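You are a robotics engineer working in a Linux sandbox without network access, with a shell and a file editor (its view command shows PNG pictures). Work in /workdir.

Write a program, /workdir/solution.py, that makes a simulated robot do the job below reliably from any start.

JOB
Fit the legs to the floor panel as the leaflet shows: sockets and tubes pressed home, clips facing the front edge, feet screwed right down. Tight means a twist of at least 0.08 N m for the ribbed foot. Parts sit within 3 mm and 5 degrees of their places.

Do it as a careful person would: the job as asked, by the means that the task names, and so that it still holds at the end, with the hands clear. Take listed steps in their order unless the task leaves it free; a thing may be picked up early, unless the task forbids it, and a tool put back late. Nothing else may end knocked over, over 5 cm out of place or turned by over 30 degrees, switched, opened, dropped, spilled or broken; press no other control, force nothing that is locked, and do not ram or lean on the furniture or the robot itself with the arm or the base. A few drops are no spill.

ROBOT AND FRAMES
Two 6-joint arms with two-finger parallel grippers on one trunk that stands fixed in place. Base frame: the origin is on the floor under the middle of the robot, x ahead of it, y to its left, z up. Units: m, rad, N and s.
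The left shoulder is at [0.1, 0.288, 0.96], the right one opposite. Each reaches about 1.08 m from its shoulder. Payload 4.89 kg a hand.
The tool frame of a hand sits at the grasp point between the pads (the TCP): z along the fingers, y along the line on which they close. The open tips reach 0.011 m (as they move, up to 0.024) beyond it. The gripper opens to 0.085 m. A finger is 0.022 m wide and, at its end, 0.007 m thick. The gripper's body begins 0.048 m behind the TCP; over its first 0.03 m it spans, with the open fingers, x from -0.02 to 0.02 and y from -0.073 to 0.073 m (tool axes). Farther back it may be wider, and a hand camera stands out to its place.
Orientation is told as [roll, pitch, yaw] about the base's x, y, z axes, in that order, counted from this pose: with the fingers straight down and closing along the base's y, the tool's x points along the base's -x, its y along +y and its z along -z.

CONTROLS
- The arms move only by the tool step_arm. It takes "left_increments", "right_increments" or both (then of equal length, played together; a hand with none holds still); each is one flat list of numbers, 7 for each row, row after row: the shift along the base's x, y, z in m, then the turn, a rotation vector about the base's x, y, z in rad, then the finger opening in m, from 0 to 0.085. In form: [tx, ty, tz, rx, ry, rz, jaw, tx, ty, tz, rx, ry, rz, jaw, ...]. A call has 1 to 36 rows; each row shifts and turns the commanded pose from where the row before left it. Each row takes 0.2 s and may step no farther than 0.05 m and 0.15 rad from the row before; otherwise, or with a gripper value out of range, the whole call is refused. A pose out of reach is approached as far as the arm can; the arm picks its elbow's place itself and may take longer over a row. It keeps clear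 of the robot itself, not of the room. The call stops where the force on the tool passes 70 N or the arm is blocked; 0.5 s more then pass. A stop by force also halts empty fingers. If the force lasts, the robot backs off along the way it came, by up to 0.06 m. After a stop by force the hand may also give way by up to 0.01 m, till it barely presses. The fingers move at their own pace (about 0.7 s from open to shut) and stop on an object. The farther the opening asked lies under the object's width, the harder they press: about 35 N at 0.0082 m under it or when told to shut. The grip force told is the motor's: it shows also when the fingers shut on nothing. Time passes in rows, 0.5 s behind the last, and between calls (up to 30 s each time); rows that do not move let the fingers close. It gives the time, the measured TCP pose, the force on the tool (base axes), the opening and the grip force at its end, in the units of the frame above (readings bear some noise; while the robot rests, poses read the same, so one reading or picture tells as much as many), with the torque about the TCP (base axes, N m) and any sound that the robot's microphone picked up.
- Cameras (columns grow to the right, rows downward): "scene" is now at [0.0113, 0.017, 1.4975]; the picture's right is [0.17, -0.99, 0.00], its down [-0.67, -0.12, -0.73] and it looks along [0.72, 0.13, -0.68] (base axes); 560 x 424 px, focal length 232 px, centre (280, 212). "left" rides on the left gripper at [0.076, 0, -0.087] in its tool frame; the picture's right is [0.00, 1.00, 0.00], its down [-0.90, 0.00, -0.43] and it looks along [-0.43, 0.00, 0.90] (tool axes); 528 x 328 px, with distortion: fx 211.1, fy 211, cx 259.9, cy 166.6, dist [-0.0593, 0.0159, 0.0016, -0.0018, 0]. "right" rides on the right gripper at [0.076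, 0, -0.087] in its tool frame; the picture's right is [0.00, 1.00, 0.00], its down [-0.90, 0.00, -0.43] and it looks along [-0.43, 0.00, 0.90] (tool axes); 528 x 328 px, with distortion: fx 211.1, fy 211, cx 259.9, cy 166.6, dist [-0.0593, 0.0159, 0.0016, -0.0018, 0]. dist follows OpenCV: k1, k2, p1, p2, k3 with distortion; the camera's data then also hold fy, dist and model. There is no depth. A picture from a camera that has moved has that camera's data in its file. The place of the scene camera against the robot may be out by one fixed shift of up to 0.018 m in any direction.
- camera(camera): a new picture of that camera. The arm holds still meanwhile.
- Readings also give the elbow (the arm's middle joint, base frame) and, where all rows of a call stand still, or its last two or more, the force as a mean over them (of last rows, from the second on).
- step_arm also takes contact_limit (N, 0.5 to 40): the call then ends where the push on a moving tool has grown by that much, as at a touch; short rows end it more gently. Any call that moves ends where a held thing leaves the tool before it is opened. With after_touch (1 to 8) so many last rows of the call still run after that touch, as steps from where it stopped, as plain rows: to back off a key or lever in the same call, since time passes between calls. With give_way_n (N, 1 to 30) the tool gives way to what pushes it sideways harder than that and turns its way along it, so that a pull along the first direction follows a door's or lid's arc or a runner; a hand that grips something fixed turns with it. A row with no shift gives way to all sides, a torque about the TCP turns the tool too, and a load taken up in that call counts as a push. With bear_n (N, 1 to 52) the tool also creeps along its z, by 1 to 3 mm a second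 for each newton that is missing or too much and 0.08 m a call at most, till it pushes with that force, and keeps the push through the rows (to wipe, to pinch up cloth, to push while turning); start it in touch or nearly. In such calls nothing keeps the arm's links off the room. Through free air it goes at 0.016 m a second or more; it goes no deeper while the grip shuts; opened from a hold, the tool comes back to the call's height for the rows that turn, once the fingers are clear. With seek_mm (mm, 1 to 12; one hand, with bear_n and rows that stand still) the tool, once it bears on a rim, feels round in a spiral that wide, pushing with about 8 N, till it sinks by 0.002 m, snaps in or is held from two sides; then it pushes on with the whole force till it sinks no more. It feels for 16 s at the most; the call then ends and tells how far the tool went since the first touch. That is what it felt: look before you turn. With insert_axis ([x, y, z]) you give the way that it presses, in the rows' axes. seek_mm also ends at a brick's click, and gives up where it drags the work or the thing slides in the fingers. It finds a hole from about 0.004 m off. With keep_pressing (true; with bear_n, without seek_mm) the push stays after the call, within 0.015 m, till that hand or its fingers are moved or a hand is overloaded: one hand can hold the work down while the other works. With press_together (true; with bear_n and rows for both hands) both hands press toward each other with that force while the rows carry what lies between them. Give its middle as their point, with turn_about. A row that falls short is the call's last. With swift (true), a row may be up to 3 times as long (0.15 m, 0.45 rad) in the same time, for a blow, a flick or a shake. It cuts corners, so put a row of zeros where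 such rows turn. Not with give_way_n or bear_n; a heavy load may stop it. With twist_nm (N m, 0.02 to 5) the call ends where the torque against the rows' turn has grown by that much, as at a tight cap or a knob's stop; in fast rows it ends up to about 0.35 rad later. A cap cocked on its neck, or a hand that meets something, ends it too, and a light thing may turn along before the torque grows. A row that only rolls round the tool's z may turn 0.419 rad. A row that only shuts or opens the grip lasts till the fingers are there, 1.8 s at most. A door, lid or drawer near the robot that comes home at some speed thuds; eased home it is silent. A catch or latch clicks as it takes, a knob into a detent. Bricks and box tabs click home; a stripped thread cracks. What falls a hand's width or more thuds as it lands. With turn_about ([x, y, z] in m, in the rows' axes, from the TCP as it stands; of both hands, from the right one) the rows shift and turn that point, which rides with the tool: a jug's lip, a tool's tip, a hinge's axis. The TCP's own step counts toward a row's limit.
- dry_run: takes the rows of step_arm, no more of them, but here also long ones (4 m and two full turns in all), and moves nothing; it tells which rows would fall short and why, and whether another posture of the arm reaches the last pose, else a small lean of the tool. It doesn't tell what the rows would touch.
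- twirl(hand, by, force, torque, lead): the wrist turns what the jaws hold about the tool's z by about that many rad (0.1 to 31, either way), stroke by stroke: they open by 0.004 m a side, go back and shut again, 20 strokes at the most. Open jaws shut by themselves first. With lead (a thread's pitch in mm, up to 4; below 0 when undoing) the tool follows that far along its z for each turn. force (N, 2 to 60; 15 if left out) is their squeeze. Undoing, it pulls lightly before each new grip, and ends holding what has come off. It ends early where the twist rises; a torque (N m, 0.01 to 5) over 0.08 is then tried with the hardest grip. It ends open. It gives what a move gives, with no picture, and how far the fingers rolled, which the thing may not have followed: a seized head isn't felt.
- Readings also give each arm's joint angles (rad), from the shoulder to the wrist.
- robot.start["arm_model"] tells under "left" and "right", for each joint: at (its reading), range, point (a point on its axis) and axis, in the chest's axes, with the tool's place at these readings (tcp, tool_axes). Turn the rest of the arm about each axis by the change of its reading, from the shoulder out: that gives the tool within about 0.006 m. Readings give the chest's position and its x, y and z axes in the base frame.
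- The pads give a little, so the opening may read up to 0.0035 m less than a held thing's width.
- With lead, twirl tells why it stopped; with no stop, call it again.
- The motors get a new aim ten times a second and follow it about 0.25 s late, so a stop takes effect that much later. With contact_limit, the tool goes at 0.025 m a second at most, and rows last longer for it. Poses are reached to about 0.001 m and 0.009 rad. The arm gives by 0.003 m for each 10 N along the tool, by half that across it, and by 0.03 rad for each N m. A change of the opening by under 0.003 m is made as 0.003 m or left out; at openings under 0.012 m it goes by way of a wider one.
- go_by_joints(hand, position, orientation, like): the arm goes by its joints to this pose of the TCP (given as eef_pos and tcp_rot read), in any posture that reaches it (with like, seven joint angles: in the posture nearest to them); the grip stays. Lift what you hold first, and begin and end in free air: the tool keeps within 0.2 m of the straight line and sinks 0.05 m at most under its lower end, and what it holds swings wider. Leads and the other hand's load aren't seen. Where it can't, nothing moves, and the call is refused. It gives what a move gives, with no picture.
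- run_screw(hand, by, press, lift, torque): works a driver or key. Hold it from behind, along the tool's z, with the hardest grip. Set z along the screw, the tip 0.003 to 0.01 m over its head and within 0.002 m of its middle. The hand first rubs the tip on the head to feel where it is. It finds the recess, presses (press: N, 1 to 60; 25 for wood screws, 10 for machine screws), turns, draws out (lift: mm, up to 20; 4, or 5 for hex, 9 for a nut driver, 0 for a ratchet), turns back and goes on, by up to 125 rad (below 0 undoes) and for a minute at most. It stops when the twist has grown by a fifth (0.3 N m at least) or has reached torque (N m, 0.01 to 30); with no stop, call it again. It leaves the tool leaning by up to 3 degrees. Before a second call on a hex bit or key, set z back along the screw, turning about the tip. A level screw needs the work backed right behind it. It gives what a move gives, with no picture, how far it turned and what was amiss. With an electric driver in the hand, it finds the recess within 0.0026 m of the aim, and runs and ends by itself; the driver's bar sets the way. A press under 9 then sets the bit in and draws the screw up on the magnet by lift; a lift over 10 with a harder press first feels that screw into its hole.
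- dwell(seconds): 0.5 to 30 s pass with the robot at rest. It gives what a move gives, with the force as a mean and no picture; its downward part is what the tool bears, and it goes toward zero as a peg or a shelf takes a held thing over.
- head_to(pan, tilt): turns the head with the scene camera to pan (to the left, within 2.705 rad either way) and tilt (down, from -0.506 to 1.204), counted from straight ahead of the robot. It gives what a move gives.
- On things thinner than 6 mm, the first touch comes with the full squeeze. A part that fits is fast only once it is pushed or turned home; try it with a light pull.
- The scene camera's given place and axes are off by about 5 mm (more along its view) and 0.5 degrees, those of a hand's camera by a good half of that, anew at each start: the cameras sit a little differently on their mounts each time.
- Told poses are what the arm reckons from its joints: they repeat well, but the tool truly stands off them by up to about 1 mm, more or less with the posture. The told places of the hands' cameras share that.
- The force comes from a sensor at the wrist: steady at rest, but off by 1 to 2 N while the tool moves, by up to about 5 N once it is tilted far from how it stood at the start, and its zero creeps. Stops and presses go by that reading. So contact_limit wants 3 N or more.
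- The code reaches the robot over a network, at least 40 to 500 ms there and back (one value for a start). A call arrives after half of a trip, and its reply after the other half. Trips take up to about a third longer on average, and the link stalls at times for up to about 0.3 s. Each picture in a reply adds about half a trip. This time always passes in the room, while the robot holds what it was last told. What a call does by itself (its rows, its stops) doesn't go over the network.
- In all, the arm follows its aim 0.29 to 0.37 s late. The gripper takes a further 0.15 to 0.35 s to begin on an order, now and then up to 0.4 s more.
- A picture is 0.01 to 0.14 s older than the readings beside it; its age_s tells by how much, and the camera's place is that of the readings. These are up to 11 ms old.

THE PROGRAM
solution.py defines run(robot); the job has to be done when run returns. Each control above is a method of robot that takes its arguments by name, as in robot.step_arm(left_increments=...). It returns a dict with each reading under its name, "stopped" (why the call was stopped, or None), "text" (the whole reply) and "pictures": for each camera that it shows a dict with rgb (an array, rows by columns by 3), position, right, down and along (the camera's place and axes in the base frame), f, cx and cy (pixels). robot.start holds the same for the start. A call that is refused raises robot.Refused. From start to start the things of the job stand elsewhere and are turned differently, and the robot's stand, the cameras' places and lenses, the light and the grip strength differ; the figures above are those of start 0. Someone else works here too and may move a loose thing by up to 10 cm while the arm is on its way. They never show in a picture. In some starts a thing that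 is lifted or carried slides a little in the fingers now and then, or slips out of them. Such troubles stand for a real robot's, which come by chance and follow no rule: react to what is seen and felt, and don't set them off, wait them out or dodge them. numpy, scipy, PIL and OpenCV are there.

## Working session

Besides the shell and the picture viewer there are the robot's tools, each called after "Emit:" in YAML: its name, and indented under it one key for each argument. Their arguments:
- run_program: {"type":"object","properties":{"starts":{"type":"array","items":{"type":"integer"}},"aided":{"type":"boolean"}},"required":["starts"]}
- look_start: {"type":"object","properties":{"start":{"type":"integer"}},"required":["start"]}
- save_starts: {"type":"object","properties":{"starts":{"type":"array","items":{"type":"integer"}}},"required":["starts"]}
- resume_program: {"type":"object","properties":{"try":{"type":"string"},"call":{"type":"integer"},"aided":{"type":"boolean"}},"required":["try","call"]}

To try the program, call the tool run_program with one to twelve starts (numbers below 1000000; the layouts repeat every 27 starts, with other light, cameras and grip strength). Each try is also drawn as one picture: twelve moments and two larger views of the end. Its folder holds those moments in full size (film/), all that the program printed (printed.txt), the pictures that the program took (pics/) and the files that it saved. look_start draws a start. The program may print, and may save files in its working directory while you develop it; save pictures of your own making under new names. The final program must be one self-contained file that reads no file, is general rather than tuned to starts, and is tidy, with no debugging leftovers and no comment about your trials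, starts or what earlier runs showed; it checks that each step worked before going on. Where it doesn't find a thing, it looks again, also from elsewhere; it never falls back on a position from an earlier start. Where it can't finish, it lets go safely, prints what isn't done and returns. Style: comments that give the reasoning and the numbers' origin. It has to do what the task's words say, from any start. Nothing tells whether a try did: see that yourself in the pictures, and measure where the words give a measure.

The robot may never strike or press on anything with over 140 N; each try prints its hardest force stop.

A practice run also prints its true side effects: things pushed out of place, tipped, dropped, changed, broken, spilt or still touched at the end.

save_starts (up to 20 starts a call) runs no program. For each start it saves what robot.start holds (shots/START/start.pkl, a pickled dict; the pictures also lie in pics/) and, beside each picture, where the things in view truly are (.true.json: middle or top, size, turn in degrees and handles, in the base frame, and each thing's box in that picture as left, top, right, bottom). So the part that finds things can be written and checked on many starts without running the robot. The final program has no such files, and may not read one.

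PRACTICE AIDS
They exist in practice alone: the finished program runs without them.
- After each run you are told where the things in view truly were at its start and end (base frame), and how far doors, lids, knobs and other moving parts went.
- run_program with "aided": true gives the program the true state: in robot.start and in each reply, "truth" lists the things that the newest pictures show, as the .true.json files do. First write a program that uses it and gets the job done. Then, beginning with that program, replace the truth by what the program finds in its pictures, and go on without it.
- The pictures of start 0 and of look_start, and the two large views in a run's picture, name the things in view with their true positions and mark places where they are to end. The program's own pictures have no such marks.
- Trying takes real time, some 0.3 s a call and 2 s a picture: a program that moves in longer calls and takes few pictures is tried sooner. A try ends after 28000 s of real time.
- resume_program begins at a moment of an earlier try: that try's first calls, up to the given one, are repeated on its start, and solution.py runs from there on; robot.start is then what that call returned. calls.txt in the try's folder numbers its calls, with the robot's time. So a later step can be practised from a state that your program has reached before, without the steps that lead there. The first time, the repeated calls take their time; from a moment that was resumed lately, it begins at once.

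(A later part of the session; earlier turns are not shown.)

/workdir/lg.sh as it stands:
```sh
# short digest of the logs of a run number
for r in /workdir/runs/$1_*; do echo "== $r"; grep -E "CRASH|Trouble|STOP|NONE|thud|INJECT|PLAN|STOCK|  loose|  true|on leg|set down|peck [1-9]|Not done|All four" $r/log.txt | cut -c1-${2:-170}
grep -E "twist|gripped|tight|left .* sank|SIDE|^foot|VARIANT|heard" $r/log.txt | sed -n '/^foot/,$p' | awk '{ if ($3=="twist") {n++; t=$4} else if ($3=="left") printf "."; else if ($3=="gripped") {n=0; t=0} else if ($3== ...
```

Emit:
run_program:
  starts: [27,30,32,34,35,37,38,42,46,51]
  aided: true

```text
start 27: the program ran to its end; ended at 1589 s after 662 calls; force stops 0; side effects: none; picture: runs/051_start27/film.png
truly, at the start (base frame, m): plinth clip middle [0.913, 0.548, 0.766], turned -90.0 degrees; plinth clip middle [0.907, -0.221, 0.766], turned -70.0 degrees; leg socket middle [0.727, 0.432, 0.771], turned -90.0 degrees; leg tube middle [0.915, 0.41, 0.804], turned -90.0 degrees; ribbed foot middle [0.82, 0.432, 0.778], turned -90.0 degrees; leg socket middle [0.727, 0.527, 0.771], turned -90.0 degrees; leg tube middle [0.915, 0.475, 0.804], turned -90.0 degrees; ribbed foot middle [0.82, 0.527, 0.778], turned -90.0 degrees; leg socket middle [0.727, -0.092, 0.771], turned -90.0 degrees; leg tube middle [0.915, -0.07, 0.804], turned -90.0 degrees; ribbed foot middle [0.82, -0.092, 0.778], turned -90.0 degrees; leg socket middle [0.727, -0.187, 0.771], turned -90.0 degrees; leg tube middle [0.915, -0.135, 0.804], turned -90.0 degrees; ribbed foot middle [0.82, -0.187, 0.778], turned -90.0 degrees; unit floor panel middle [0.82, 0.17, 0.761], turned -90.0 degrees; leg kit board middle [0.815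, 0.17, 0.758], turned -90.0 degrees
truly, at the end (base frame, m): plinth clip middle [0.744, 0.305, 0.81], turned -89.0 degrees; plinth clip middle [0.743, 0.035, 0.81], turned -92.0 degrees; leg socket middle [0.89, 0.305, 0.778], turned -100.0 degrees; leg tube middle [0.89, 0.305, 0.827], turned -129.0 degrees; ribbed foot middle [0.89, 0.305, 0.881], turned -101.0 degrees; leg socket middle [0.75, 0.305, 0.778], turned -107.0 degrees; leg tube middle [0.751, 0.305, 0.827], turned -107.0 degrees; ribbed foot middle [0.751, 0.305, 0.881], turned -111.0 degrees; leg socket middle [0.89, 0.035, 0.778], turned -78.0 degrees; leg tube middle [0.89, 0.035, 0.827], turned -126.0 degrees; ribbed foot middle [0.89, 0.035, 0.881], turned -85.0 degrees; leg socket middle [0.75, 0.035, 0.778], turned -79.0 degrees; leg tube middle [0.75, 0.035, 0.827], turned -77.0 degrees; ribbed foot middle [0.75, 0.035, 0.881], turned -77.0 degrees

start 30: the program ran to its end; ended at 1641 s after 709 calls; force stops 0; side effects: none; picture: runs/051_start30/film.png
truly, at the start (base frame, m): plinth clip middle [0.913, 0.548, 0.766], turned -90.0 degrees; plinth clip middle [0.898, -0.224, 0.766], turned -179.0 degrees; leg socket middle [0.727, 0.432, 0.771], turned -90.0 degrees; leg tube middle [0.915, 0.41, 0.804], turned -90.0 degrees; ribbed foot middle [0.82, 0.432, 0.778], turned -90.0 degrees; leg socket middle [0.727, 0.527, 0.771], turned -90.0 degrees; leg tube middle [0.915, 0.475, 0.804], turned -90.0 degrees; ribbed foot middle [0.82, 0.527, 0.778], turned -90.0 degrees; leg socket middle [0.727, -0.092, 0.771], turned -90.0 degrees; leg tube middle [0.915, -0.07, 0.804], turned -90.0 degrees; ribbed foot middle [0.82, -0.092, 0.778], turned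 -90.0 degrees; leg socket middle [0.727, -0.187, 0.771], turned -90.0 degrees; leg tube middle [0.915, -0.135, 0.804], turned -90.0 degrees; ribbed foot middle [0.82, -0.187, 0.778], turned -90.0 degrees; unit floor panel middle [0.82, 0.17, 0.761], turned -90.0 degrees; leg kit board middle [0.815, 0.17, 0.758], turned -90.0 degrees
truly, at the end (base frame, m): plinth clip middle [0.744, 0.305, 0.81], turned -89.0 degrees; plinth clip middle [0.744, 0.035, 0.81], turned -89.0 degrees; leg socket middle [0.89, 0.305, 0.778], turned -103.0 degrees; leg tube middle [0.891, 0.305, 0.827], turned -129.0 degrees; ribbed foot middle [0.891, 0.305, 0.881], turned -101.0 degrees; leg socket middle [0.75, 0.305, 0.778], turned -108.0 degrees; leg tube middle [0.75, 0.305, 0.827], turned 64.0 degrees; ribbed foot middle [0.75, 0.305, 0.881], turned 61.0 degrees; leg socket middle [0.89, 0.035, 0.778], turned -77.0 degrees; leg tube middle [0.891, 0.035, 0.827], turned -116.0 degrees; ribbed foot middle [0.891, 0.035, 0.881], turned -82.0 degrees; leg socket middle [0.75, 0.035, 0.778], turned -76.0 degrees; leg tube middle [0.75, 0.035, 0.827], turned -77.0 degrees; ribbed foot middle [0.75, 0.035, 0.881], turned -78.0 degrees

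start 32: the program ran to its end; ended at 3996 s after 1146 calls; force stops 4, the hardest at 82 N; side effects: none; picture: runs/051_start32/film.png
truly, at the start (base frame, m): plinth clip middle [0.913, 0.548, 0.766], turned -90.0 degrees; plinth clip middle [0.913, -0.208, 0.766], turned -90.0 degrees; leg socket middle [0.727, 0.432, 0.771], turned -90.0 degrees; leg tube middle [0.915, 0.41, 0.804], turned -90.0 degrees; ribbed foot middle [0.82, 0.432, 0.778], turned -90.0 degrees; leg socket middle [0.727, 0.527, 0.771], turned -90.0 degrees; leg tube middle [0.915, 0.475, 0.804], turned -90.0 degrees; ribbed foot middle [0.82, 0.527, 0.778], turned -90.0 degrees; leg socket middle [0.727, -0.092, 0.771], turned -90.0 degrees; leg tube middle [0.915, -0.07, 0.804], turned -90.0 degrees; ribbed foot middle [0.82, -0.092, 0.778], turned -90.0 degrees; leg socket middle [0.727, -0.187, 0.771], turned -90.0 degrees; leg tube middle [0.915, -0.135, 0.804], turned -90.0 degrees; ribbed foot middle [0.82, -0.187, 0.778], turned -90.0 degrees
truly, at the end (base frame, m): plinth clip middle [0.686, 0.141, 0.82], turned -77.0 degrees; plinth clip middle [0.71, -0.121, 0.82], turned -137.0 degrees; leg socket middle [0.832, 0.155, 0.788], turned -95.0 degrees; leg tube middle [0.832, 0.155, 0.837], turned -123.0 degrees; ribbed foot middle [0.84, 0.271, 0.778], turned -85.0 degrees; leg socket middle [0.692, 0.144, 0.788], turned -85.0 degrees; leg tube middle [0.692, 0.143, 0.838], turned -112.0 degrees; ribbed foot middle [0.832, 0.365, 0.778], turned -85.0 degrees; leg socket middle [0.854, -0.114, 0.788], turned -73.0 degrees; leg tube middle [0.854, -0.114, 0.837], turned -94.0 degrees; ribbed foot middle [0.883, -0.251, 0.778], turned -85.0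 degrees; leg socket middle [0.714, -0.125, 0.788], turned -72.0 degrees; leg tube middle [0.714, -0.126, 0.838], turned -75.0 degrees; ribbed foot middle [0.891, -0.346, 0.778], turned -85.0 degrees
truly, parts that move: laser pole crank turns from 0 (shut) to 2880 (open) degrees: -0 at the start, -0 to -0 on the way, -0 at the end

start 34: the program ran to its end; ended at 1467 s after 592 calls; force stops 0; side effects: none; picture: runs/051_start34/film.png
truly, at the start (base frame, m): plinth clip middle [0.913, 0.548, 0.766], turned -90.0 degrees; plinth clip middle [0.935, -0.225, 0.766], turned -146.0 degrees; leg socket middle [0.727, 0.432, 0.771], turned -90.0 degrees; leg tube middle [0.896, 0.38, 0.768], turned -83.0 degrees; ribbed foot middle [0.82, 0.432, 0.778], turned -90.0 degrees; leg socket middle [0.727, 0.527, 0.771], turned -90.0 degrees; leg tube middle [0.915, 0.475, 0.804], turned -90.0 degrees; ribbed foot middle [0.82, 0.527, 0.778], turned -90.0 degrees; leg socket middle [0.727, -0.092, 0.771], turned -90.0 degrees; leg tube middle [0.915, -0.07, 0.804], turned -90.0 degrees; ribbed foot middle [0.82, -0.092, 0.778], turned -90.0 degrees; leg socket middle [0.727, -0.187, 0.771], turned -90.0 degrees; leg tube middle [0.915, -0.135, 0.804], turned -90.0 degrees; ribbed foot middle [0.82, -0.187, 0.778], turned -90.0 degrees; unit floor panel middle [0.82, 0.17, 0.761], turned -90.0 degrees; leg kit board middle [0.815, 0.17, 0.758], turned -90.0 degrees
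truly, at the end (base frame, m): plinth clip middle [0.744, 0.305, 0.81], turned -92.0 degrees; plinth clip middle [0.742, 0.035, 0.81], turned -90.0 degrees; leg socket middle [0.89, 0.305, 0.778], turned -99.0 degrees; leg tube middle [0.89, 0.035, 0.827], turned 176.0 degrees; ribbed foot middle [0.89, 0.305, 0.881], turned -99.0 degrees; leg socket middle [0.75, 0.305, 0.778], turned -109.0 degrees; leg tube middle [0.89, 0.305, 0.827], turned -102.0 degrees; ribbed foot middle [0.75, 0.305, 0.881], turned -112.0 degrees; leg socket middle [0.89, 0.035, 0.778], turned -78.0 degrees; leg tube middle [0.75, 0.035, 0.827], turned -173.0 degrees; ribbed foot middle [0.89, 0.035, 0.881], turned -96.0 degrees; leg socket middle [0.75, 0.035, 0.778], turned -75.0 degrees; leg tube middle [0.75, 0.305, 0.827], turned -67.0 degrees; ribbed foot middle [0.75, 0.035, 0.881], turned -139.0 degrees
truly, parts that move: laser bracket slides from 0 (shut) to 160 (open) mm: -0 at the start, -0 to -0 on the way, -0 at the end

start 35: the program ran to its end; ended at 1441 s after 604 calls; force stops 0; side effects: none; picture: runs/051_start35/film.png
truly, at the start (base frame, m): plinth clip middle [0.913, 0.548, 0.766], turned -90.0 degrees; plinth clip middle [0.919, -0.193, 0.766], turned -87.0 degrees; leg socket middle [0.727, 0.432, 0.771], turned -90.0 degrees; leg tube middle [0.915, 0.41, 0.804], turned -90.0 degrees; ribbed foot middle [0.82, 0.432, 0.778], turned -90.0 degrees; leg socket middle [0.727, 0.527, 0.771], turned -90.0 degrees; leg tube middle [0.915, 0.475, 0.804], turned -90.0 degrees; ribbed foot middle [0.82, 0.527, 0.778], turned -90.0 degrees; leg socket middle [0.727, -0.092, 0.771], turned -90.0 degrees; leg tube middle [0.915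, -0.07, 0.804], turned -90.0 degrees; ribbed foot middle [0.82, -0.092, 0.778], turned -90.0 degrees; leg socket middle [0.727, -0.187, 0.771], turned -90.0 degrees; leg tube middle [0.915, -0.135, 0.804], turned -90.0 degrees; ribbed foot middle [0.82, -0.187, 0.778], turned -90.0 degrees; unit floor panel middle [0.82, 0.17, 0.761], turned -90.0 degrees; leg kit board middle [0.815, 0.17, 0.758], turned -90.0 degrees
truly, at the end (base frame, m): plinth clip middle [0.743, 0.306, 0.81], turned -90.0 degrees; plinth clip middle [0.743, 0.036, 0.81], turned -88.0 degrees; leg socket middle [0.89, 0.306, 0.778], turned -99.0 degrees; leg tube middle [0.89, 0.306, 0.827], turned 27.0 degrees; ribbed foot middle [0.89, 0.306, 0.881], turned 55.0 degrees; leg socket middle [0.75, 0.306, 0.778], turned -107.0 degrees; leg tube middle [0.75, 0.306, 0.827], turned 133.0 degrees; ribbed foot middle [0.75, 0.306, 0.881], turned 131.0 degrees; leg socket middle [0.89, 0.036, 0.778], turned -77.0 degrees; leg tube middle [0.891, 0.036, 0.827], turned -127.0 degrees; ribbed foot middle [0.891, 0.036, 0.881], turned -85.0 degrees; leg socket middle [0.75, 0.036, 0.778], turned -76.0 degrees; leg tube middle [0.75, 0.036, 0.827], turned -122.0 degrees; ribbed foot middle [0.75, 0.036, 0.881], turned -121.0 degrees

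start 37: the program ran to its end; ended at 1856 s after 719 calls; force stops 0; side effects: none; picture: runs/051_start37/film.png
truly, at the start (base frame, m): plinth clip middle [0.913, 0.548, 0.766], turned -90.0 degrees; plinth clip middle [0.913, -0.208, 0.766], turned -90.0 degrees; leg socket middle [0.727, 0.432, 0.771], turned -90.0 degrees; leg tube middle [0.915, 0.41, 0.804], turned -90.0 degrees; ribbed foot middle [0.82, 0.432, 0.778], turned -90.0 degrees; leg socket middle [0.727, 0.527, 0.771], turned -90.0 degrees; leg tube middle [0.915, 0.475, 0.804], turned -90.0 degrees; ribbed foot middle [0.82, 0.527, 0.778], turned -90.0 degrees; leg socket middle [0.727, -0.092, 0.771], turned -90.0 degrees; leg tube middle [0.915, -0.07, 0.804], turned -90.0 degrees; ribbed foot middle [0.82, -0.092, 0.778], turned -90.0 degrees; leg socket middle [0.727, -0.187, 0.771], turned -90.0 degrees; leg tube middle [0.915, -0.135, 0.804], turned -90.0 degrees; ribbed foot middle [0.82, -0.187, 0.778], turned -90.0 degrees
truly, at the end (base frame, m): plinth clip middle [0.743, 0.306, 0.81], turned -90.0 degrees; plinth clip middle [0.744, 0.036, 0.81], turned -92.0 degrees; leg socket middle [0.89, 0.306, 0.778], turned -100.0 degrees; leg tube middle [0.89, 0.306, 0.827], turned -131.0 degrees; ribbed foot middle [0.89, 0.306, 0.881], turned -103.0 degrees; leg socket middle [0.75, 0.306, 0.778], turned -104.0 degrees; leg tube middle [0.75, 0.306, 0.827], turned 48.0 degrees; ribbed foot middle [0.75, 0.306, 0.881], turned 44.0 degrees; leg socket middle [0.891, 0.036, 0.778], turned -77.0 degrees; leg tube middle [0.891, 0.036, 0.827], turned -160.0 degrees; ribbed foot middle [0.891, 0.036, 0.881], turned -119.0 degrees; leg socket middle [0.751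, 0.036, 0.778], turned -79.0 degrees; leg tube middle [0.751, 0.036, 0.827], turned -179.0 degrees; ribbed foot middle [0.751, 0.036, 0.881], turned 178.0 degrees

start 38: the program ran to its end; ended at 1402 s after 534 calls; force stops 0; side effects: none; picture: runs/051_start38/film.png
truly, at the start (base frame, m): plinth clip middle [0.913, 0.548, 0.766], turned -90.0 degrees; plinth clip middle [0.913, -0.208, 0.766], turned -90.0 degrees; leg socket middle [0.727, 0.432, 0.771], turned -90.0 degrees; leg tube middle [0.915, 0.41, 0.804], turned -90.0 degrees; ribbed foot middle [0.82, 0.432, 0.778], turned -90.0 degrees; leg socket middle [0.727, 0.527, 0.771], turned -90.0 degrees; leg tube middle [0.915, 0.475, 0.804], turned -90.0 degrees; ribbed foot middle [0.82, 0.527, 0.778], turned -90.0 degrees; leg socket middle [0.727, -0.092, 0.771], turned -90.0 degrees; leg tube middle [0.915, -0.07, 0.804], turned -90.0 degrees; ribbed foot middle [0.82, -0.092, 0.778], turned -90.0 degrees; leg socket middle [0.727, -0.187, 0.771], turned -90.0 degrees; leg tube middle [0.915, -0.135, 0.804], turned -90.0 degrees; ribbed foot middle [0.82, -0.187, 0.778], turned -90.0 degrees
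truly, at the end (base frame, m): plinth clip middle [0.744, 0.305, 0.81], turned -89.0 degrees; plinth clip middle [0.743, 0.035, 0.81], turned -89.0 degrees; leg socket middle [0.89, 0.305, 0.778], turned -100.0 degrees; leg tube middle [0.891, 0.306, 0.827], turned -131.0 degrees; ribbed foot middle [0.891, 0.306, 0.881], turned -103.0 degrees; leg socket middle [0.75, 0.305, 0.778], turned -107.0 degrees; leg tube middle [0.75, 0.305, 0.827], turned -171.0 degrees; ribbed foot middle [0.75, 0.305, 0.881], turned -174.0 degrees; leg socket middle [0.89, 0.035, 0.778], turned -77.0 degrees; leg tube middle [0.89, 0.035, 0.827], turned -118.0 degrees; ribbed foot middle [0.89, 0.035, 0.881], turned -83.0 degrees; leg socket middle [0.75, 0.035, 0.778], turned -77.0 degrees; leg tube middle [0.75, 0.035, 0.827], turned -76.0 degrees; ribbed foot middle [0.75, 0.035, 0.881], turned -76.0 degrees

start 42: the program ran to its end; ended at 1782 s after 611 calls; force stops 0; side effects: none; picture: runs/051_start42/film.png
truly, at the start (base frame, m): plinth clip middle [0.913, 0.598, 0.766], turned -90.0 degrees; plinth clip middle [0.913, -0.158, 0.766], turned -90.0 degrees; leg socket middle [0.727, 0.482, 0.771], turned -90.0 degrees; leg tube middle [0.915, 0.46, 0.804], turned -90.0 degrees; ribbed foot middle [0.82, 0.482, 0.778], turned -90.0 degrees; leg socket middle [0.727, 0.577, 0.771], turned -90.0 degrees; leg tube middle [0.915, 0.525, 0.804], turned -90.0 degrees; ribbed foot middle [0.82, 0.577, 0.778], turned -90.0 degrees; leg socket middle [0.727, -0.042, 0.771], turned -90.0 degrees; leg tube middle [0.915, -0.02, 0.804], turned -90.0 degrees; ribbed foot middle [0.82, -0.042, 0.778], turned -90.0 degrees; leg socket middle [0.727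, -0.137, 0.771], turned -90.0 degrees; leg tube middle [0.915, -0.085, 0.804], turned -90.0 degrees; ribbed foot middle [0.82, -0.137, 0.778], turned -90.0 degrees
truly, at the end (base frame, m): plinth clip middle [0.743, 0.356, 0.81], turned -91.0 degrees; plinth clip middle [0.743, 0.086, 0.81], turned -92.0 degrees; leg socket middle [0.89, 0.356, 0.778], turned -100.0 degrees; leg tube middle [0.89, 0.356, 0.827], turned 104.0 degrees; ribbed foot middle [0.89, 0.356, 0.881], turned 123.0 degrees; leg socket middle [0.75, 0.356, 0.778], turned -96.0 degrees; leg tube middle [0.75, 0.356, 0.827], turned -108.0 degrees; ribbed foot middle [0.75, 0.356, 0.881], turned -105.0 degrees; leg socket middle [0.89, 0.086, 0.778], turned -77.0 degrees; leg tube middle [0.89, 0.086, 0.827], turned -78.0 degrees; ribbed foot middle [0.89, 0.086, 0.881], turned -84.0 degrees; leg socket middle [0.75, 0.086, 0.778], turned -78.0 degrees; leg tube middle [0.75, 0.086, 0.827], turned 88.0 degrees; ribbed foot middle [0.75, 0.086, 0.881], turned 89.0 degrees

start 46: the program ran to its end; ended at 1418 s after 567 calls; force stops 0; side effects: none; picture: runs/051_start46/film.png
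truly, at the start (base frame, m): plinth clip middle [0.937, 0.603, 0.766], turned -130.0 degrees; plinth clip middle [0.913, -0.158, 0.766], turned -90.0 degrees; leg socket middle [0.727, 0.482, 0.771], turned -90.0 degrees; leg tube middle [0.915, 0.46, 0.804], turned -90.0 degrees; ribbed foot middle [0.82, 0.482, 0.778], turned -90.0 degrees; leg socket middle [0.727, 0.577, 0.771], turned -90.0 degrees; leg tube middle [0.915, 0.525, 0.804], turned -90.0 degrees; ribbed foot middle [0.82, 0.577, 0.778], turned -90.0 degrees; leg socket middle [0.727, -0.042, 0.771], turned -90.0 degrees; leg tube middle [0.915, -0.02, 0.804], turned -90.0 degrees; ribbed foot middle [0.82, -0.042, 0.778], turned -90.0 degrees; leg socket middle [0.727, -0.137, 0.771], turned -90.0 degrees; leg tube middle [0.915, -0.085, 0.804], turned -90.0 degrees; ribbed foot middle [0.82, -0.137, 0.778], turned -90.0 degrees
truly, at the end (base frame, m): plinth clip middle [0.743, 0.355, 0.81], turned -92.0 degrees; plinth clip middle [0.743, 0.086, 0.81], turned -89.0 degrees; leg socket middle [0.89, 0.355, 0.778], turned -100.0 degrees; leg tube middle [0.89, 0.355, 0.827], turned -117.0 degrees; ribbed foot middle [0.89, 0.355, 0.881], turned -99.0 degrees; leg socket middle [0.75, 0.355, 0.778], turned -109.0 degrees; leg tube middle [0.75, 0.356, 0.827], turned -104.0 degrees; ribbed foot middle [0.75, 0.356, 0.881], turned -109.0 degrees; leg socket middle [0.889, 0.085, 0.778], turned -78.0 degrees; leg tube middle [0.889, 0.085, 0.827], turned -77.0 degrees; ribbed foot middle [0.889, 0.085, 0.881], turned -83.0 degrees; leg socket middle [0.749, 0.085, 0.778], turned -78.0 degrees; leg tube middle [0.749, 0.085, 0.827], turned -79.0 degrees; ribbed foot middle [0.749, 0.085, 0.881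], turned -79.0 degrees

start 51: the program ran to its end; ended at 1454 s after 600 calls; force stops 0; side effects: none; picture: runs/051_start51/film.png
truly, at the start (base frame, m): plinth clip middle [0.913, 0.548, 0.766], turned -90.0 degrees; plinth clip middle [0.913, -0.208, 0.766], turned -90.0 degrees; leg socket middle [0.727, 0.432, 0.771], turned -90.0 degrees; leg tube middle [0.915, 0.41, 0.804], turned -90.0 degrees; ribbed foot middle [0.82, 0.432, 0.778], turned -90.0 degrees; leg socket middle [0.727, 0.527, 0.771], turned -90.0 degrees; leg tube middle [0.915, 0.475, 0.804], turned -90.0 degrees; ribbed foot middle [0.82, 0.527, 0.778], turned -90.0 degrees; leg socket middle [0.727, -0.092, 0.771], turned -90.0 degrees; leg tube middle [0.915, -0.07, 0.804], turned -90.0 degrees; ribbed foot middle [0.82, -0.092, 0.778], turned -90.0 degrees; leg socket middle [0.727, -0.187, 0.771], turned -90.0 degrees; leg tube middle [0.915, -0.135, 0.804], turned -90.0 degrees; ribbed foot middle [0.82, -0.187, 0.778], turned -90.0 degrees; unit floor panel middle [0.82, 0.17, 0.761], turned -90.0 degrees; leg kit board middle [0.815, 0.17, 0.758], turned -90.0 degrees
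truly, at the end (base frame, m): plinth clip middle [0.744, 0.304, 0.81], turned -90.0 degrees; plinth clip middle [0.744, 0.034, 0.81], turned -91.0 degrees; leg socket middle [0.891, 0.305, 0.778], turned -100.0 degrees; leg tube middle [0.891, 0.305, 0.827], turned 135.0 degrees; ribbed foot middle [0.891, 0.305, 0.881], turned 164.0 degrees; leg socket middle [0.751, 0.305, 0.778], turned -107.0 degrees; leg tube middle [0.751, 0.305, 0.827], turned 50.0 degrees; ribbed foot middle [0.751, 0.305, 0.881], turned 51.0 degrees; leg socket middle [0.89, 0.035, 0.778], turned -77.0 degrees; leg tube middle [0.89, 0.034, 0.827], turned -120.0 degrees; ribbed foot middle [0.89, 0.034, 0.881], turned -85.0 degrees; leg socket middle [0.75, 0.035, 0.778], turned -76.0 degrees; leg tube middle [0.75, 0.035, 0.827], turned 151.0 degrees; ribbed foot middle [0.75, 0.035, 0.881], turned 151.0 degrees
```

```bash
cd /workdir; sh lg.sh 051 150 | grep -v "loose clip\|on leg front.* clip" | cut -c1-260 | head -120
```

```text
== /workdir/runs/051_start27
   STOCK p015 missing [] [0.92 0.92 0.9  0.87 0.93 0.92 0.92 0.9  0.97 0.96 0.95 0.94 0.98 0.98] cpu 28
All four legs are fitted.
 | E:...PS................PS(6:0.01 F)E:...PS(4:0.00 F)E:.P(11:0.00 F)[side]SP(0:0 F)[side]S(7:0.78 T).E:.......PS(2:0.00 F)E:PS.(5:0.52 T) | E:.......(10:0.52 T).B:......(1:0.43 T)
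== /workdir/runs/051_start30
   STOCK p015 missing [] [0.94 0.92 0.89 0.84 0.95 0.92 0.92 0.9  0.98 0.96 0.94 0.93 0.98 0.95] cpu 31
All four legs are fitted.
 | E:PS..............PS(18:-0.02 F)E:.PS(0:0 F)E:.(1:0.39 T).E:......PS(2:0.02 F)E:.PS(0:0 F)E:.(2:0.36 T) | E:.......(1:0.44 T).B:..P.SP...[side]SP(1:0.00 F)[side]S(8:0.50 T)
== /workdir/runs/051_start32
   STOCK p015 missing [] [0.93 0.92 0.92 0.87 0.93 0.91 0.91 0.9  0.97 0.97 0.96 0.95 0.97 0.97] cpu 29
      [call 102 250.9 STOP stopped in row 9 (left hand): the held thing left the tool; the commanded pose is now the measured one]
Trouble: the socket slipped out of the fingers
      p028 on leg front left socket 0.04 h26.1 yaw 179.9 err [-138.1    2.8   -0.2] tilt 0.0/0
   STOCK p028 missing [] [0.81] cpu 79
      loose socket [0.716 0.459 0.783] err [-0.3  1.   0.2] tilt 35.5/36
      true leg socket [0.716, 0.458, 0.783] tilt 36 yaw -88.0
   PLAN left cost 0.7 jaw 0.062 take [0.71  0.459 0.791] h2 l36 put [0.75  0.305 0.787] h1 l0  cpu 79
      [call 260 583.0 STOP stopped in row 5 (right hand): the held thing left the tool; the commanded pose is now the measured one]
Trouble: the clip slipped out of the fingers
      p045 on leg front right tube 0.84 h110.6 yaw 179.9 err [-0.   0.7  1.3] tilt 0.0/0
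   STOCK p045 missing [] [0.81] cpu 259
      true plinth clip [0.899, -0.201, 0.78] tilt 90 yaw -85.0
   PLAN right cost 2.2 jaw 0.056 take [ 0.893 -0.201  0.788] h6 l35 put [0.82  0.17  0.792] h158 l-55 laid 0 cpu 259
    674.1 r set down 0.2 | [0.8206 0.1703 0.7925] h2.76 l-55.2 F[3.1 1.  1.7] o0.0417
Trouble: the front right clip is not to be seen in its place
      p055 on leg front right tube 0.19 h113.0 yaw 179.9 err [-0.5  1.6  0.7] tilt 0.0/4
      p055 on leg front right socket 0.60 h26.2 yaw 179.9 err [ 0.6  0.4 -0.1] tilt 0.0/0
   STOCK p055 missing ['tube', 'clip'] [0.56 0.57] cpu 497
      true plinth clip [0.729, 0.044, 0.879] tilt 43 yaw -110.0
      p061 on leg front right tube 0.25 h108.7 yaw 179.9 err [-0.8  1.5 -3.6] tilt 0.0/4
      p061 on leg front right socket 0.63 h26.3 yaw 179.9 err [0.7 0.4 0. ] tilt 0.0/0
   STOCK p061 missing ['tube', 'clip'] [0.46 0.56] cpu 888
      true plinth clip [0.729, 0.044, 0.879] tilt 43 yaw -110.0
Trouble: no tube is left to be seen
      p067 on leg front right tube 0.23 h108.7 yaw 179.9 err [-0.7  1.4 -3.5] tilt 0.0/4
      p067 on leg front right socket 0.59 h26.4 yaw 179.9 err [0.7 0.4 0.1] tilt 0.0/0
   STOCK p067 missing ['tube', 'clip'] [0.55 0.57] cpu 1128
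      true plinth clip [0.729, 0.044, 0.879] tilt 43 yaw -110.0
      p073 on leg front right tube 0.24 h108.5 yaw 179.9 err [-0.5  0.9 -3.8] tilt 0.0/4
      p073 on leg front right socket 0.63 h26.4 yaw 179.9 err [0.8 0.4 0.1] tilt 0.0/0
   STOCK p073 missing ['tube', 'clip'] [0.39 0.53] cpu 1563
      true plinth clip [0.729, 0.044, 0.879] tilt 43 yaw -110.0
Trouble: no tube is left to be seen
      p079 on leg front right tube 0.22 h110.9 yaw 179.9 err [-1.   1.8 -1.3] tilt 0.0/4
      p079 on leg front right socket 0.61 h26.1 yaw 179.9 err [ 0.6  0.3 -0.2] tilt 0.0/0
   STOCK p079 missing ['tube', 'clip'] [0.46 0.55] cpu 1757
      true plinth clip [0.729, 0.044, 0.879] tilt 43 yaw -110.0
      p085 on leg front right tube 0.24 h108.6 yaw 179.9 err [-1.   1.3 -3.6] tilt 0.0/4
      p085 on leg front right socket 0.64 h26.1 yaw 179.9 err [ 0.6  0.3 -0.2] tilt 0.0/0
   STOCK p085 missing ['tube', 'clip'] [0.47 0.56] cpu 2206
      true plinth clip [0.729, 0.044, 0.879] tilt 43 yaw -110.0
Trouble: no tube is left to be seen
      p091 on leg front right tube 0.22 h110.8 yaw 179.9 err [-0.6  1.5 -1.5] tilt 0.0/4
      p091 on leg front right socket 0.60 h26.0 yaw 179.9 err [ 0.7  0.5 -0.2] tilt 0.0/0
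   STOCK p091 missing ['tube', 'clip'] [0.5  0.54] cpu 2441
      true plinth clip [0.729, 0.044, 0.879] tilt 43 yaw -110.0
      p097 on leg front right tube 0.22 h108.9 yaw 179.9 err [-0.7  0.9 -3.4] tilt 0.0/4
      p097 on leg front right socket 0.63 h26.1 yaw 179.9 err [ 0.7  0.4 -0.2] tilt 0.0/0
   STOCK p097 missing ['tube', 'clip'] [0.41 0.52] cpu 2943
      true plinth clip [0.729, 0.044, 0.879] tilt 43 yaw -110.0
Trouble: no tube is left to be seen
      p103 on leg front right tube 0.19 h113.0 yaw 179.9 err [-0.6  0.8  0.7] tilt 0.0/4
      p103 on leg front right socket 0.61 h26.1 yaw 179.9 err [ 0.7  0.2 -0.2] tilt 0.0/0
   STOCK p103 missing ['tube', 'clip'] [0.49 0.52] cpu 3288
      true plinth clip [0.729, 0.044, 0.879] tilt 43 yaw -110.0
      p109 on leg front right tube 0.21 h108.9 yaw 179.9 err [-0.5  0.5 -3.4] tilt 0.0/4
      p109 on leg front right socket 0.64 h26.1 yaw 179.9 err [ 0.7  0.2 -0.1] tilt 0.0/0
   STOCK p109 missing ['tube', 'clip'] [0.43 0.56] cpu 3746
      true plinth clip [0.729, 0.044, 0.879] tilt 43 yaw -110.0
      [call 478 1432.7 STOP stopped in row 1 (left hand): the force on the tool passed its limit at 72 N (the readings are from after the stop); the c
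Trouble: the left arm was stopped: stopped in row 1 (left hand): the force on the tool passed its limit at 72 N (the readings are from after the stop)
      p118 on leg rear right foot 0.34 h149.0 yaw 179.9 err [  51.5 -236.4  116.7] tilt 0.0/0
      p118 on leg rear right tube 0.20 h109.0 yaw 179.9 err [ -27.7 -110.9   -0.3] tilt 0.0/0
      p118 on leg rear right socket 0.03 h30.1 yaw 179.9 err [ -27.2 -112.     3.8] tilt 0.0/0
   STOCK p118 missing ['clip'] [0.78 0.89 0.87 0.87 0.59 0.97 0.92 0.53] cpu 4208
      p124 on leg rear right socket 0.04 h28.0 yaw 179.9 err [ -28.2 -111.5    1.7] tilt 0.0/0
   STOCK p124 missing ['clip'] [0.62 0.53] cpu 4782
   PLAN left cost 2.1 jaw 0.062 take [0.919 0.148 0.788] h-8 l35 put [0.821 0.171 0.799] h2 l35 laid 2 cpu 4783
   1593.0 l set down 26.4 | [0.8201 0.1707 0.8258] h0.06 l32.6 F[-1.7  3.1 -7.8] o0.0413
   PLAN left cost 1.2 jaw 0.062 take [0.821 0.171 0.799] h-8 l4 put [0.891 0.035 0.787] h-15 l6  cpu 4783
      p126 near [0.64 0.64 1.  ] NONE
Trouble: the socket is no longer where it was
      p132 on leg rear right socket 0.06 h26.0 yaw 179.9 err [ 18.3 128.2 -10.3] tilt 0.0/0
   STOCK p132 missing ['tube', 'clip'] [0.74 0.75 0.59 0.53 0.56] cpu 5172
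      p138 on leg rear right socket 0.06 h25.9 yaw 179.9 err [ 17.7 128.7 -10.4] tilt 0.0/0
   STOCK p138 missing ['tube', 'clip'] [0.73 0.62 0.51 0.53] cpu 5814
Trouble: the hand met something on the way down to the socket
      p145 on leg rear right socket 0.07 h28.0 yaw 179.9 err [ 18.  128.6  -8.3] tilt 0.0/0
   STOCK p145 missing ['tube', 'clip', 'foot'] [0.77 0.58 0.48 0.52] cpu 6126
      p151 on leg rear right socket 0.06 h27.9 yaw 179.9 err [ 17.1 129.6  -8.3] tilt 0.0/0
   STOCK p151 missing ['tube', 'clip'] [0.74 0.61 0.53 0.52] cpu 6865
Trouble: the hand met something on the way down to the socket
      p158 on leg rear right socket 0.07 h30.1 yaw 179.9 err [ 19.5 128.   -6.2] tilt 0.0/0
   STOCK p158 missing ['tube', 'clip'] [0.73 0.75 0.59 0.54 0.55] cpu 7275
      p164 on leg rear right socket 0.06 h30.0 yaw 179.9 err [ 18.8 128.6  -6.3] tilt 0.0/0
   STOCK p164 missing ['tube'] [0.71 0.63 0.52 0.65] cpu 7909
Trouble: the hand met something on the way down to the socket
      p171 on leg rear right socket 0.06 h30.0 yaw 179.9 err [ 19.5 128.3  -6.2] tilt 0.0/0
   STOCK p171 missing ['tube', 'clip', 'foot'] [0.73 0.57 0.59 0.47 0.57] cpu 8265
      loose tube [ 0.87  -0.094  0.82 ] err [ -1.7  -0.6 -16.3] tilt 174.6/0
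      p177 on leg rear right socket 0.05 h30.0 yaw 179.9 err [ 18.6 128.6  -6.3] tilt 0.0/0
   STOCK p177 missing ['tube', 'clip'] [0.73 0.61 0.51 0.48] cpu 8963
Trouble: the hand met something on the way down to the socket
      p184 on leg rear right socket 0.07 h30.0 yaw 179.9 err [ 19.2 129.   -6.2] tilt 0.0/0
   STOCK p184 missing ['tube', 'clip'] [0.73 0.75 0.61 0.51 0.56] cpu 9354
      p190 on leg rear right socket 0.06 h29.9 yaw 179.9 err [ 18.7 129.3  -6.4] tilt 0.0/0
   STOCK p190 missing ['tube', 'clip'] [0.73 0.63 0.52 0.54] cpu 10006
      loose foot [ 0.91  -0.375  0.776] err [ 22.3 -27.5  -2.2] tilt 72.7/0
   PLAN right cost -0.4 jaw 0.074 take [ 0.9   -0.362  0.781] h-52 l35 put [0.766 0.225 0.797] h22 l29 laid 67 cpu 10007
      p191 near [0.29 0.38 1.  ] NONE
Trouble: the foot is no longer where it was
      p197 on leg rear left foot 0.24 h134.9 yaw 179.9 err [ 50.7  35.2 102.7] tilt 0.0/0
      p197 on leg rear left tube 0.12 h110.9 yaw 179.9 err [ 69.2 132.1  -8.4] tilt 0.0/0
      p197 on leg rear left socket 0.11 h26.0 yaw 179.9 err [ 73.7 133.6 -10.3] tilt 0.0/0
   STOCK p197 missing ['tube', 'clip'] [0.75 0.73 0.74 0.59 0.56 0.55] cpu 10486
      p203 on leg rear left socket 0.07 h29.9 yaw 179.9 err [ 74.2 134.3  -6.3] tilt 0.0/0
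   STOCK p203 missing ['tube', 'clip'] [0.75 0.72 0.61 0.52 0.49] cpu 11307
   PLAN left cost 0.8 jaw 0.062 take [0.817 0.171 0.798] h-18 l-1 put [0.89  0.305 0.787] h2 l0  cpu 11308
Trouble: the hand met something on the way down to the socket
      p210 on leg rear left socket 0.11 h25.9 yaw 179.9 err [ 72.7 133.5 -10.4] tilt 0.0/0
```

```bash
cd /workdir && sed -n '/STOCK p045/,/STOCK p055/p' runs/051_start32/log.txt | cut -c1-190; echo ...; sed -n '/STOCK p109/,/STOCK p118/p' runs/051_start32/log.txt | cut -c1-210; tail -3 runs/051_start32/log.txt | cut -c1-300; for s in 34 35 37 38 42 46 51; do echo == $s; grep -E "Trouble|STOCK|PLAN|All four|Not done|^cpu" runs/051_start$s/log.txt | cut -c1-150; done
```

```text
   STOCK p045 missing [] [0.81] cpu 259
      loose clip [0.921 0.549 0.761] err [ 0.8  0.7 -0.1] tilt 0.0/0 dyaw 0.9
      loose clip [ 0.905 -0.201  0.788] err [11.3  0.5  0.9] tilt 90.3/90 dyaw 73.5
      true plinth clip [0.899, -0.201, 0.78] tilt 90 yaw -85.0
clip front right
   PLAN right cost 2.2 jaw 0.056 take [ 0.893 -0.201  0.788] h6 l35 put [0.82  0.17  0.792] h158 l-55 laid 0 cpu 259
      p046 near [0.75 0.75 0.93] clip [ 0.8944 -0.2009  0.7877] err [9.3 0.8 0.8] tilt 90.3/90 dyaw 72.4
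    674.1 r set down 0.2 | [0.8206 0.1703 0.7925] h2.76 l-55.2 F[3.1 1.  1.7] o0.0417
      p047 near [0.95 0.95 1.  ] clip [0.8204 0.171  0.7887] err [-0.2  1.4  0.7] tilt 0.0/0 dyaw -0.6
      p048 held [0.85 0.86 0.87] clip [0.7085 0.035  0.9613] err [0.1 0.4 0.3] tilt 3.4/3 dyaw 0.5
      p048 leg [0.55 0.61 0.68] tube [0.7467 0.0371 0.8787] err [-3.3  2.1 -0.3] tilt 0.0/0
    706.2 l miss [ 1.2 -0.  -0.1] | [0.7472 0.036  0.9061] h-3.24 l3.4 F[0.4 0.4 0.2] o0.0413
    710.3 l peck 0 touched True depth 9.3 [ 1.5 -1.4  0.3] | [0.7477 0.0351 0.8927] h-3.24 l3.3 F[ 1.9 -1.   0.5] o0.0413
      [call 305 714.3 heard 'pop']
      p049 on leg front right clip 0.16 h43.9 yaw -16.8 err [ 25.7  -6.9 -75.4] tilt 0.0/43 dyaw 163.2
Trouble: the front right clip is not to be seen in its place
      p055 on leg front right clip 0.26 h43.8 yaw 0.5 err [ 26.8  -7.3 -75.6] tilt 0.0/43 dyaw -179.5
      p055 on leg front right tube 0.19 h113.0 yaw 179.9 err [-0.5  1.6  0.7] tilt 0.0/4
      p055 on leg front right socket 0.60 h26.2 yaw 179.9 err [ 0.6  0.4 -0.1] tilt 0.0/0
   STOCK p055 missing ['tube', 'clip'] [0.56 0.57] cpu 497
...
   STOCK p109 missing ['tube', 'clip'] [0.43 0.56] cpu 3746
      loose clip [0.921 0.549 0.761] err [ 0.8  0.7 -0.1] tilt 0.0/0 dyaw 0.9
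      true plinth clip [0.729, 0.044, 0.879] tilt 43 yaw -110.0
clip front left
      p110 near [0.97 0.97 1.  ] clip [0.9203 0.5488 0.77  ] err [ 0.3  0.8 -0. ] tilt 0.0/0 dyaw -0.1
      p111 held [0.92 0.7  0.9 ] clip [0.7906 0.3059 0.9619] err [ 0.6  0.9 -0.1] tilt 0.1/0 dyaw -0.4
      p111 leg [0.79 0.79 0.68] tube [0.7505 0.3055 0.8787] err [ 0.5  0.5 -0.3] tilt 0.0/0
   1414.8 l miss [ 0.  -0.1  0.1] | [0.7502 0.3044 0.9041] h0.01 l0.1 F[-0.8  0.6  0.1] o0.0417
   1419.6 l peck 0 touched False depth 74.5 [ 0.5  0.8 -0.7] | [0.7503 0.3046 0.8257] h0.01 l0.3 F[-0.3  1.4 -0.6] o0.0417
      p112 on leg front left clip 0.67 h44.1 yaw -0.9 err [ 1.1  0.5 -0.2] tilt 0.0/0 dyaw 0.1
   leg front left [ 0.6 -0.1  0. ] ['snap']
foot rear right
      [call 478 1432.7 STOP stopped in row 1 (left hand): the force on the tool passed its limit at 72 N (the readings are from after the stop); the commanded pose is now the measured one]
Trouble: the left arm was stopped: stopped in row 1 (left hand): the force on the tool passed its limit at 72 N (the readings are from after the stop); the commanded pose is now the measured one
      p118 on leg rear right foot 0.34 h149.0 yaw 179.9 err [  51.5 -236.4  116.7] tilt 0.0/0
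      p118 on leg rear right tube 0.20 h109.0 yaw 179.9 err [ -27.7 -110.9   -0.3] tilt 0.0/0
      p118 on leg rear right socket 0.03 h30.1 yaw 179.9 err [ -27.2 -112.     3.8] tilt 0.0/0
   STOCK p118 missing ['clip'] [0.78 0.89 0.87 0.87 0.59 0.97 0.92 0.53] cpu 4208
Trouble: the right arm was stopped: stopped in row 1 (right hand): the force on the tool passed its limit at 74 N (the readings are from after the stop); the commanded pose is now the measured one
Not done: the rear right leg's socket, tube, foot; the rear left leg's socket, tube, foot; the front right leg's tube, clip, foot; the front left leg's socket, tube, clip, foot
cpu 23853.69719676
== 34
   STOCK p015 missing [] [0.95 0.92 0.9  0.85 0.94 0.91 0.91 0.91 0.98 0.96 0.95 0.27 0.97 0.96 0.75] cpu 65
   PLAN left cost 4.1 jaw 0.038 take [0.895 0.38  0.773] h8 l30 put [0.822 0.175 0.823] h62 l-60 laid 0 cpu 68
Trouble: the hand met something on the way down to the tube
   STOCK p030 missing [] [0.75] cpu 96
   PLAN left cost -0.0 jaw 0.052 take [0.941 0.387 0.769] h8 l35 put [0.866 0.172 0.788] h2 l35 laid 90 cpu 98
   PLAN right cost 4.7 jaw 0.052 take [0.786 0.169 0.787] h182 l-64 put [0.89  0.035 0.859] h19 l26  cpu 98
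All four legs are fitted.
cpu 108.017500155
== 35
   STOCK p015 missing [] [0.96 0.92 0.88 0.83 0.93 0.91 0.91 0.91 0.96 0.96 0.95 0.93 0.98 0.97] cpu 30
All four legs are fitted.
cpu 43.441248941
== 37
   STOCK p015 missing [] [0.94 0.91 0.89 0.88 0.94 0.9  0.89 0.89 0.92 0.92 0.86 0.86 0.94 0.87] cpu 26
Trouble: the socket slipped out of the fingers
   STOCK p028 missing [] [0.88] cpu 72
All four legs are fitted.
cpu 86.360283637
== 38
   STOCK p015 missing [] [0.95 0.91 0.89 0.81 0.93 0.91 0.91 0.9  0.97 0.97 0.95 0.94 0.97 0.97] cpu 29
All four legs are fitted.
cpu 40.364945932
== 42
   STOCK p015 missing [] [0.93 0.9  0.9  0.84 0.94 0.92 0.91 0.91 0.97 0.96 0.95 0.93 0.97 0.95] cpu 30
Trouble: the socket slipped out of the fingers
   STOCK p028 missing [] [0.88] cpu 78
All four legs are fitted.
cpu 88.80111199
== 46
   STOCK p015 missing [] [0.94 0.91 0.89 0.79 0.93 0.91 0.9  0.9  0.97 0.97 0.97 0.94 0.97 0.96] cpu 29
All four legs are fitted.
cpu 40.55520037
== 51
   STOCK p015 missing [] [0.95 0.92 0.89 0.85 0.93 0.93 0.92 0.9  0.97 0.96 0.95 0.94 0.98 0.97] cpu 30
All four legs are fitted.
cpu 43.000935943
```

```bash
cd /workdir && sh lg.sh 051 150 | grep -E "^ \||^== " | cut -c1-330; ls -la --time-style=full-iso runs/051_*/log.txt | cut -c30-
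```

```text
== /workdir/runs/051_start27
 | E:...PS................PS(6:0.01 F)E:...PS(4:0.00 F)E:.P(11:0.00 F)[side]SP(0:0 F)[side]S(7:0.78 T).E:.......PS(2:0.00 F)E:PS.(5:0.52 T) | E:.......(10:0.52 T).B:......(1:0.43 T)
== /workdir/runs/051_start30
 | E:PS..............PS(18:-0.02 F)E:.PS(0:0 F)E:.(1:0.39 T).E:......PS(2:0.02 F)E:.PS(0:0 F)E:.(2:0.36 T) | E:.......(1:0.44 T).B:..P.SP...[side]SP(1:0.00 F)[side]S(8:0.50 T)
== /workdir/runs/051_start32
 | PSPSPS.PS.SPPS
== /workdir/runs/051_start34
 | B:PS...........PS.P(10:0.01 F)[side]S(8:0.79 T).E:......(19:0.49 T) | E:P.SPS.P....[side]S(13:0.52 T).B:P.SPS.....(1:0.41 T)
== /workdir/runs/051_start35
 | B:.PS.............PS(10:0.00 F)B:.(6:0.75 T).B:PS.PS.P....[side]S(10:0.29 T) | E:P.S.P....[side]S(20:0.35 T).B:P.SP.....[side]S(12:0.51 T)
== /workdir/runs/051_start37
 | B:.P.S...P.S..P......[side]SP(1:-0.01 F)[side]SP(1:-0.01 F)[side]SP(17:0.00 F)[side]SP(5:0.78 T)[side]S.E:......(1:0.28 T) | E:.P.SP.......[side]S(13:0.31 T).B:P.SP.SP....[side]SP(4:0.01 F)[side]S(3:0.76 T)
== /workdir/runs/051_start38
 | E:.............(11:0.55 T).B:P.S.P.S...(1:0.42 T) | E:..P.S...(6:0.46 T).E:P.S.P.SP...[side]S(11:0.27 T)
== /workdir/runs/051_start42
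 | E:............(16:0.78 T).E:.P.S.P....[side]S(13:0.53 T) | B:P............[side]S(5:0.35 T).B:..P.SPS...P(1:-0.01 F)[side]SP(1:0.45 T)[side]S
== /workdir/runs/051_start46
 | E:.............PS(12:-0.01 F)E:.PS(17:-0.03 F)E:.(2:0.29 T).E:.......(8:0.36 T) | E:......(1:0.54 T).B:......(14:0.56 T)
== /workdir/runs/051_start51
 | B:..............(15:0.67 T).B:P.SP.SP....[side]S(22:0.79 T) | E:P..........[side]S(14:0.60 T).B:P.SP.....[side]S(6:0.63 T)
0 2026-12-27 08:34:47.085094481 +0000 runs/051_start27/log.txt
9 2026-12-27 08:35:31.585810702 +0000 runs/051_start30/log.txt
4 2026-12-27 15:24:14.514372342 +0000 runs/051_start32/log.txt
6 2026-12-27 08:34:50.952113161 +0000 runs/051_start34/log.txt
4 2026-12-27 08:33:55.149402205 +0000 runs/051_start35/log.txt
5 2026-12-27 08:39:06.984890652 +0000 runs/051_start37/log.txt
6 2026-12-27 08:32:45.329899918 +0000 runs/051_start38/log.txt
8 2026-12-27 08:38:19.213900310 +0000 runs/051_start42/log.txt
2 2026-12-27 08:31:39.511941561 +0000 runs/051_start46/log.txt
4 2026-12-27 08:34:33.159914139 +0000 runs/051_start51/log.txt
```

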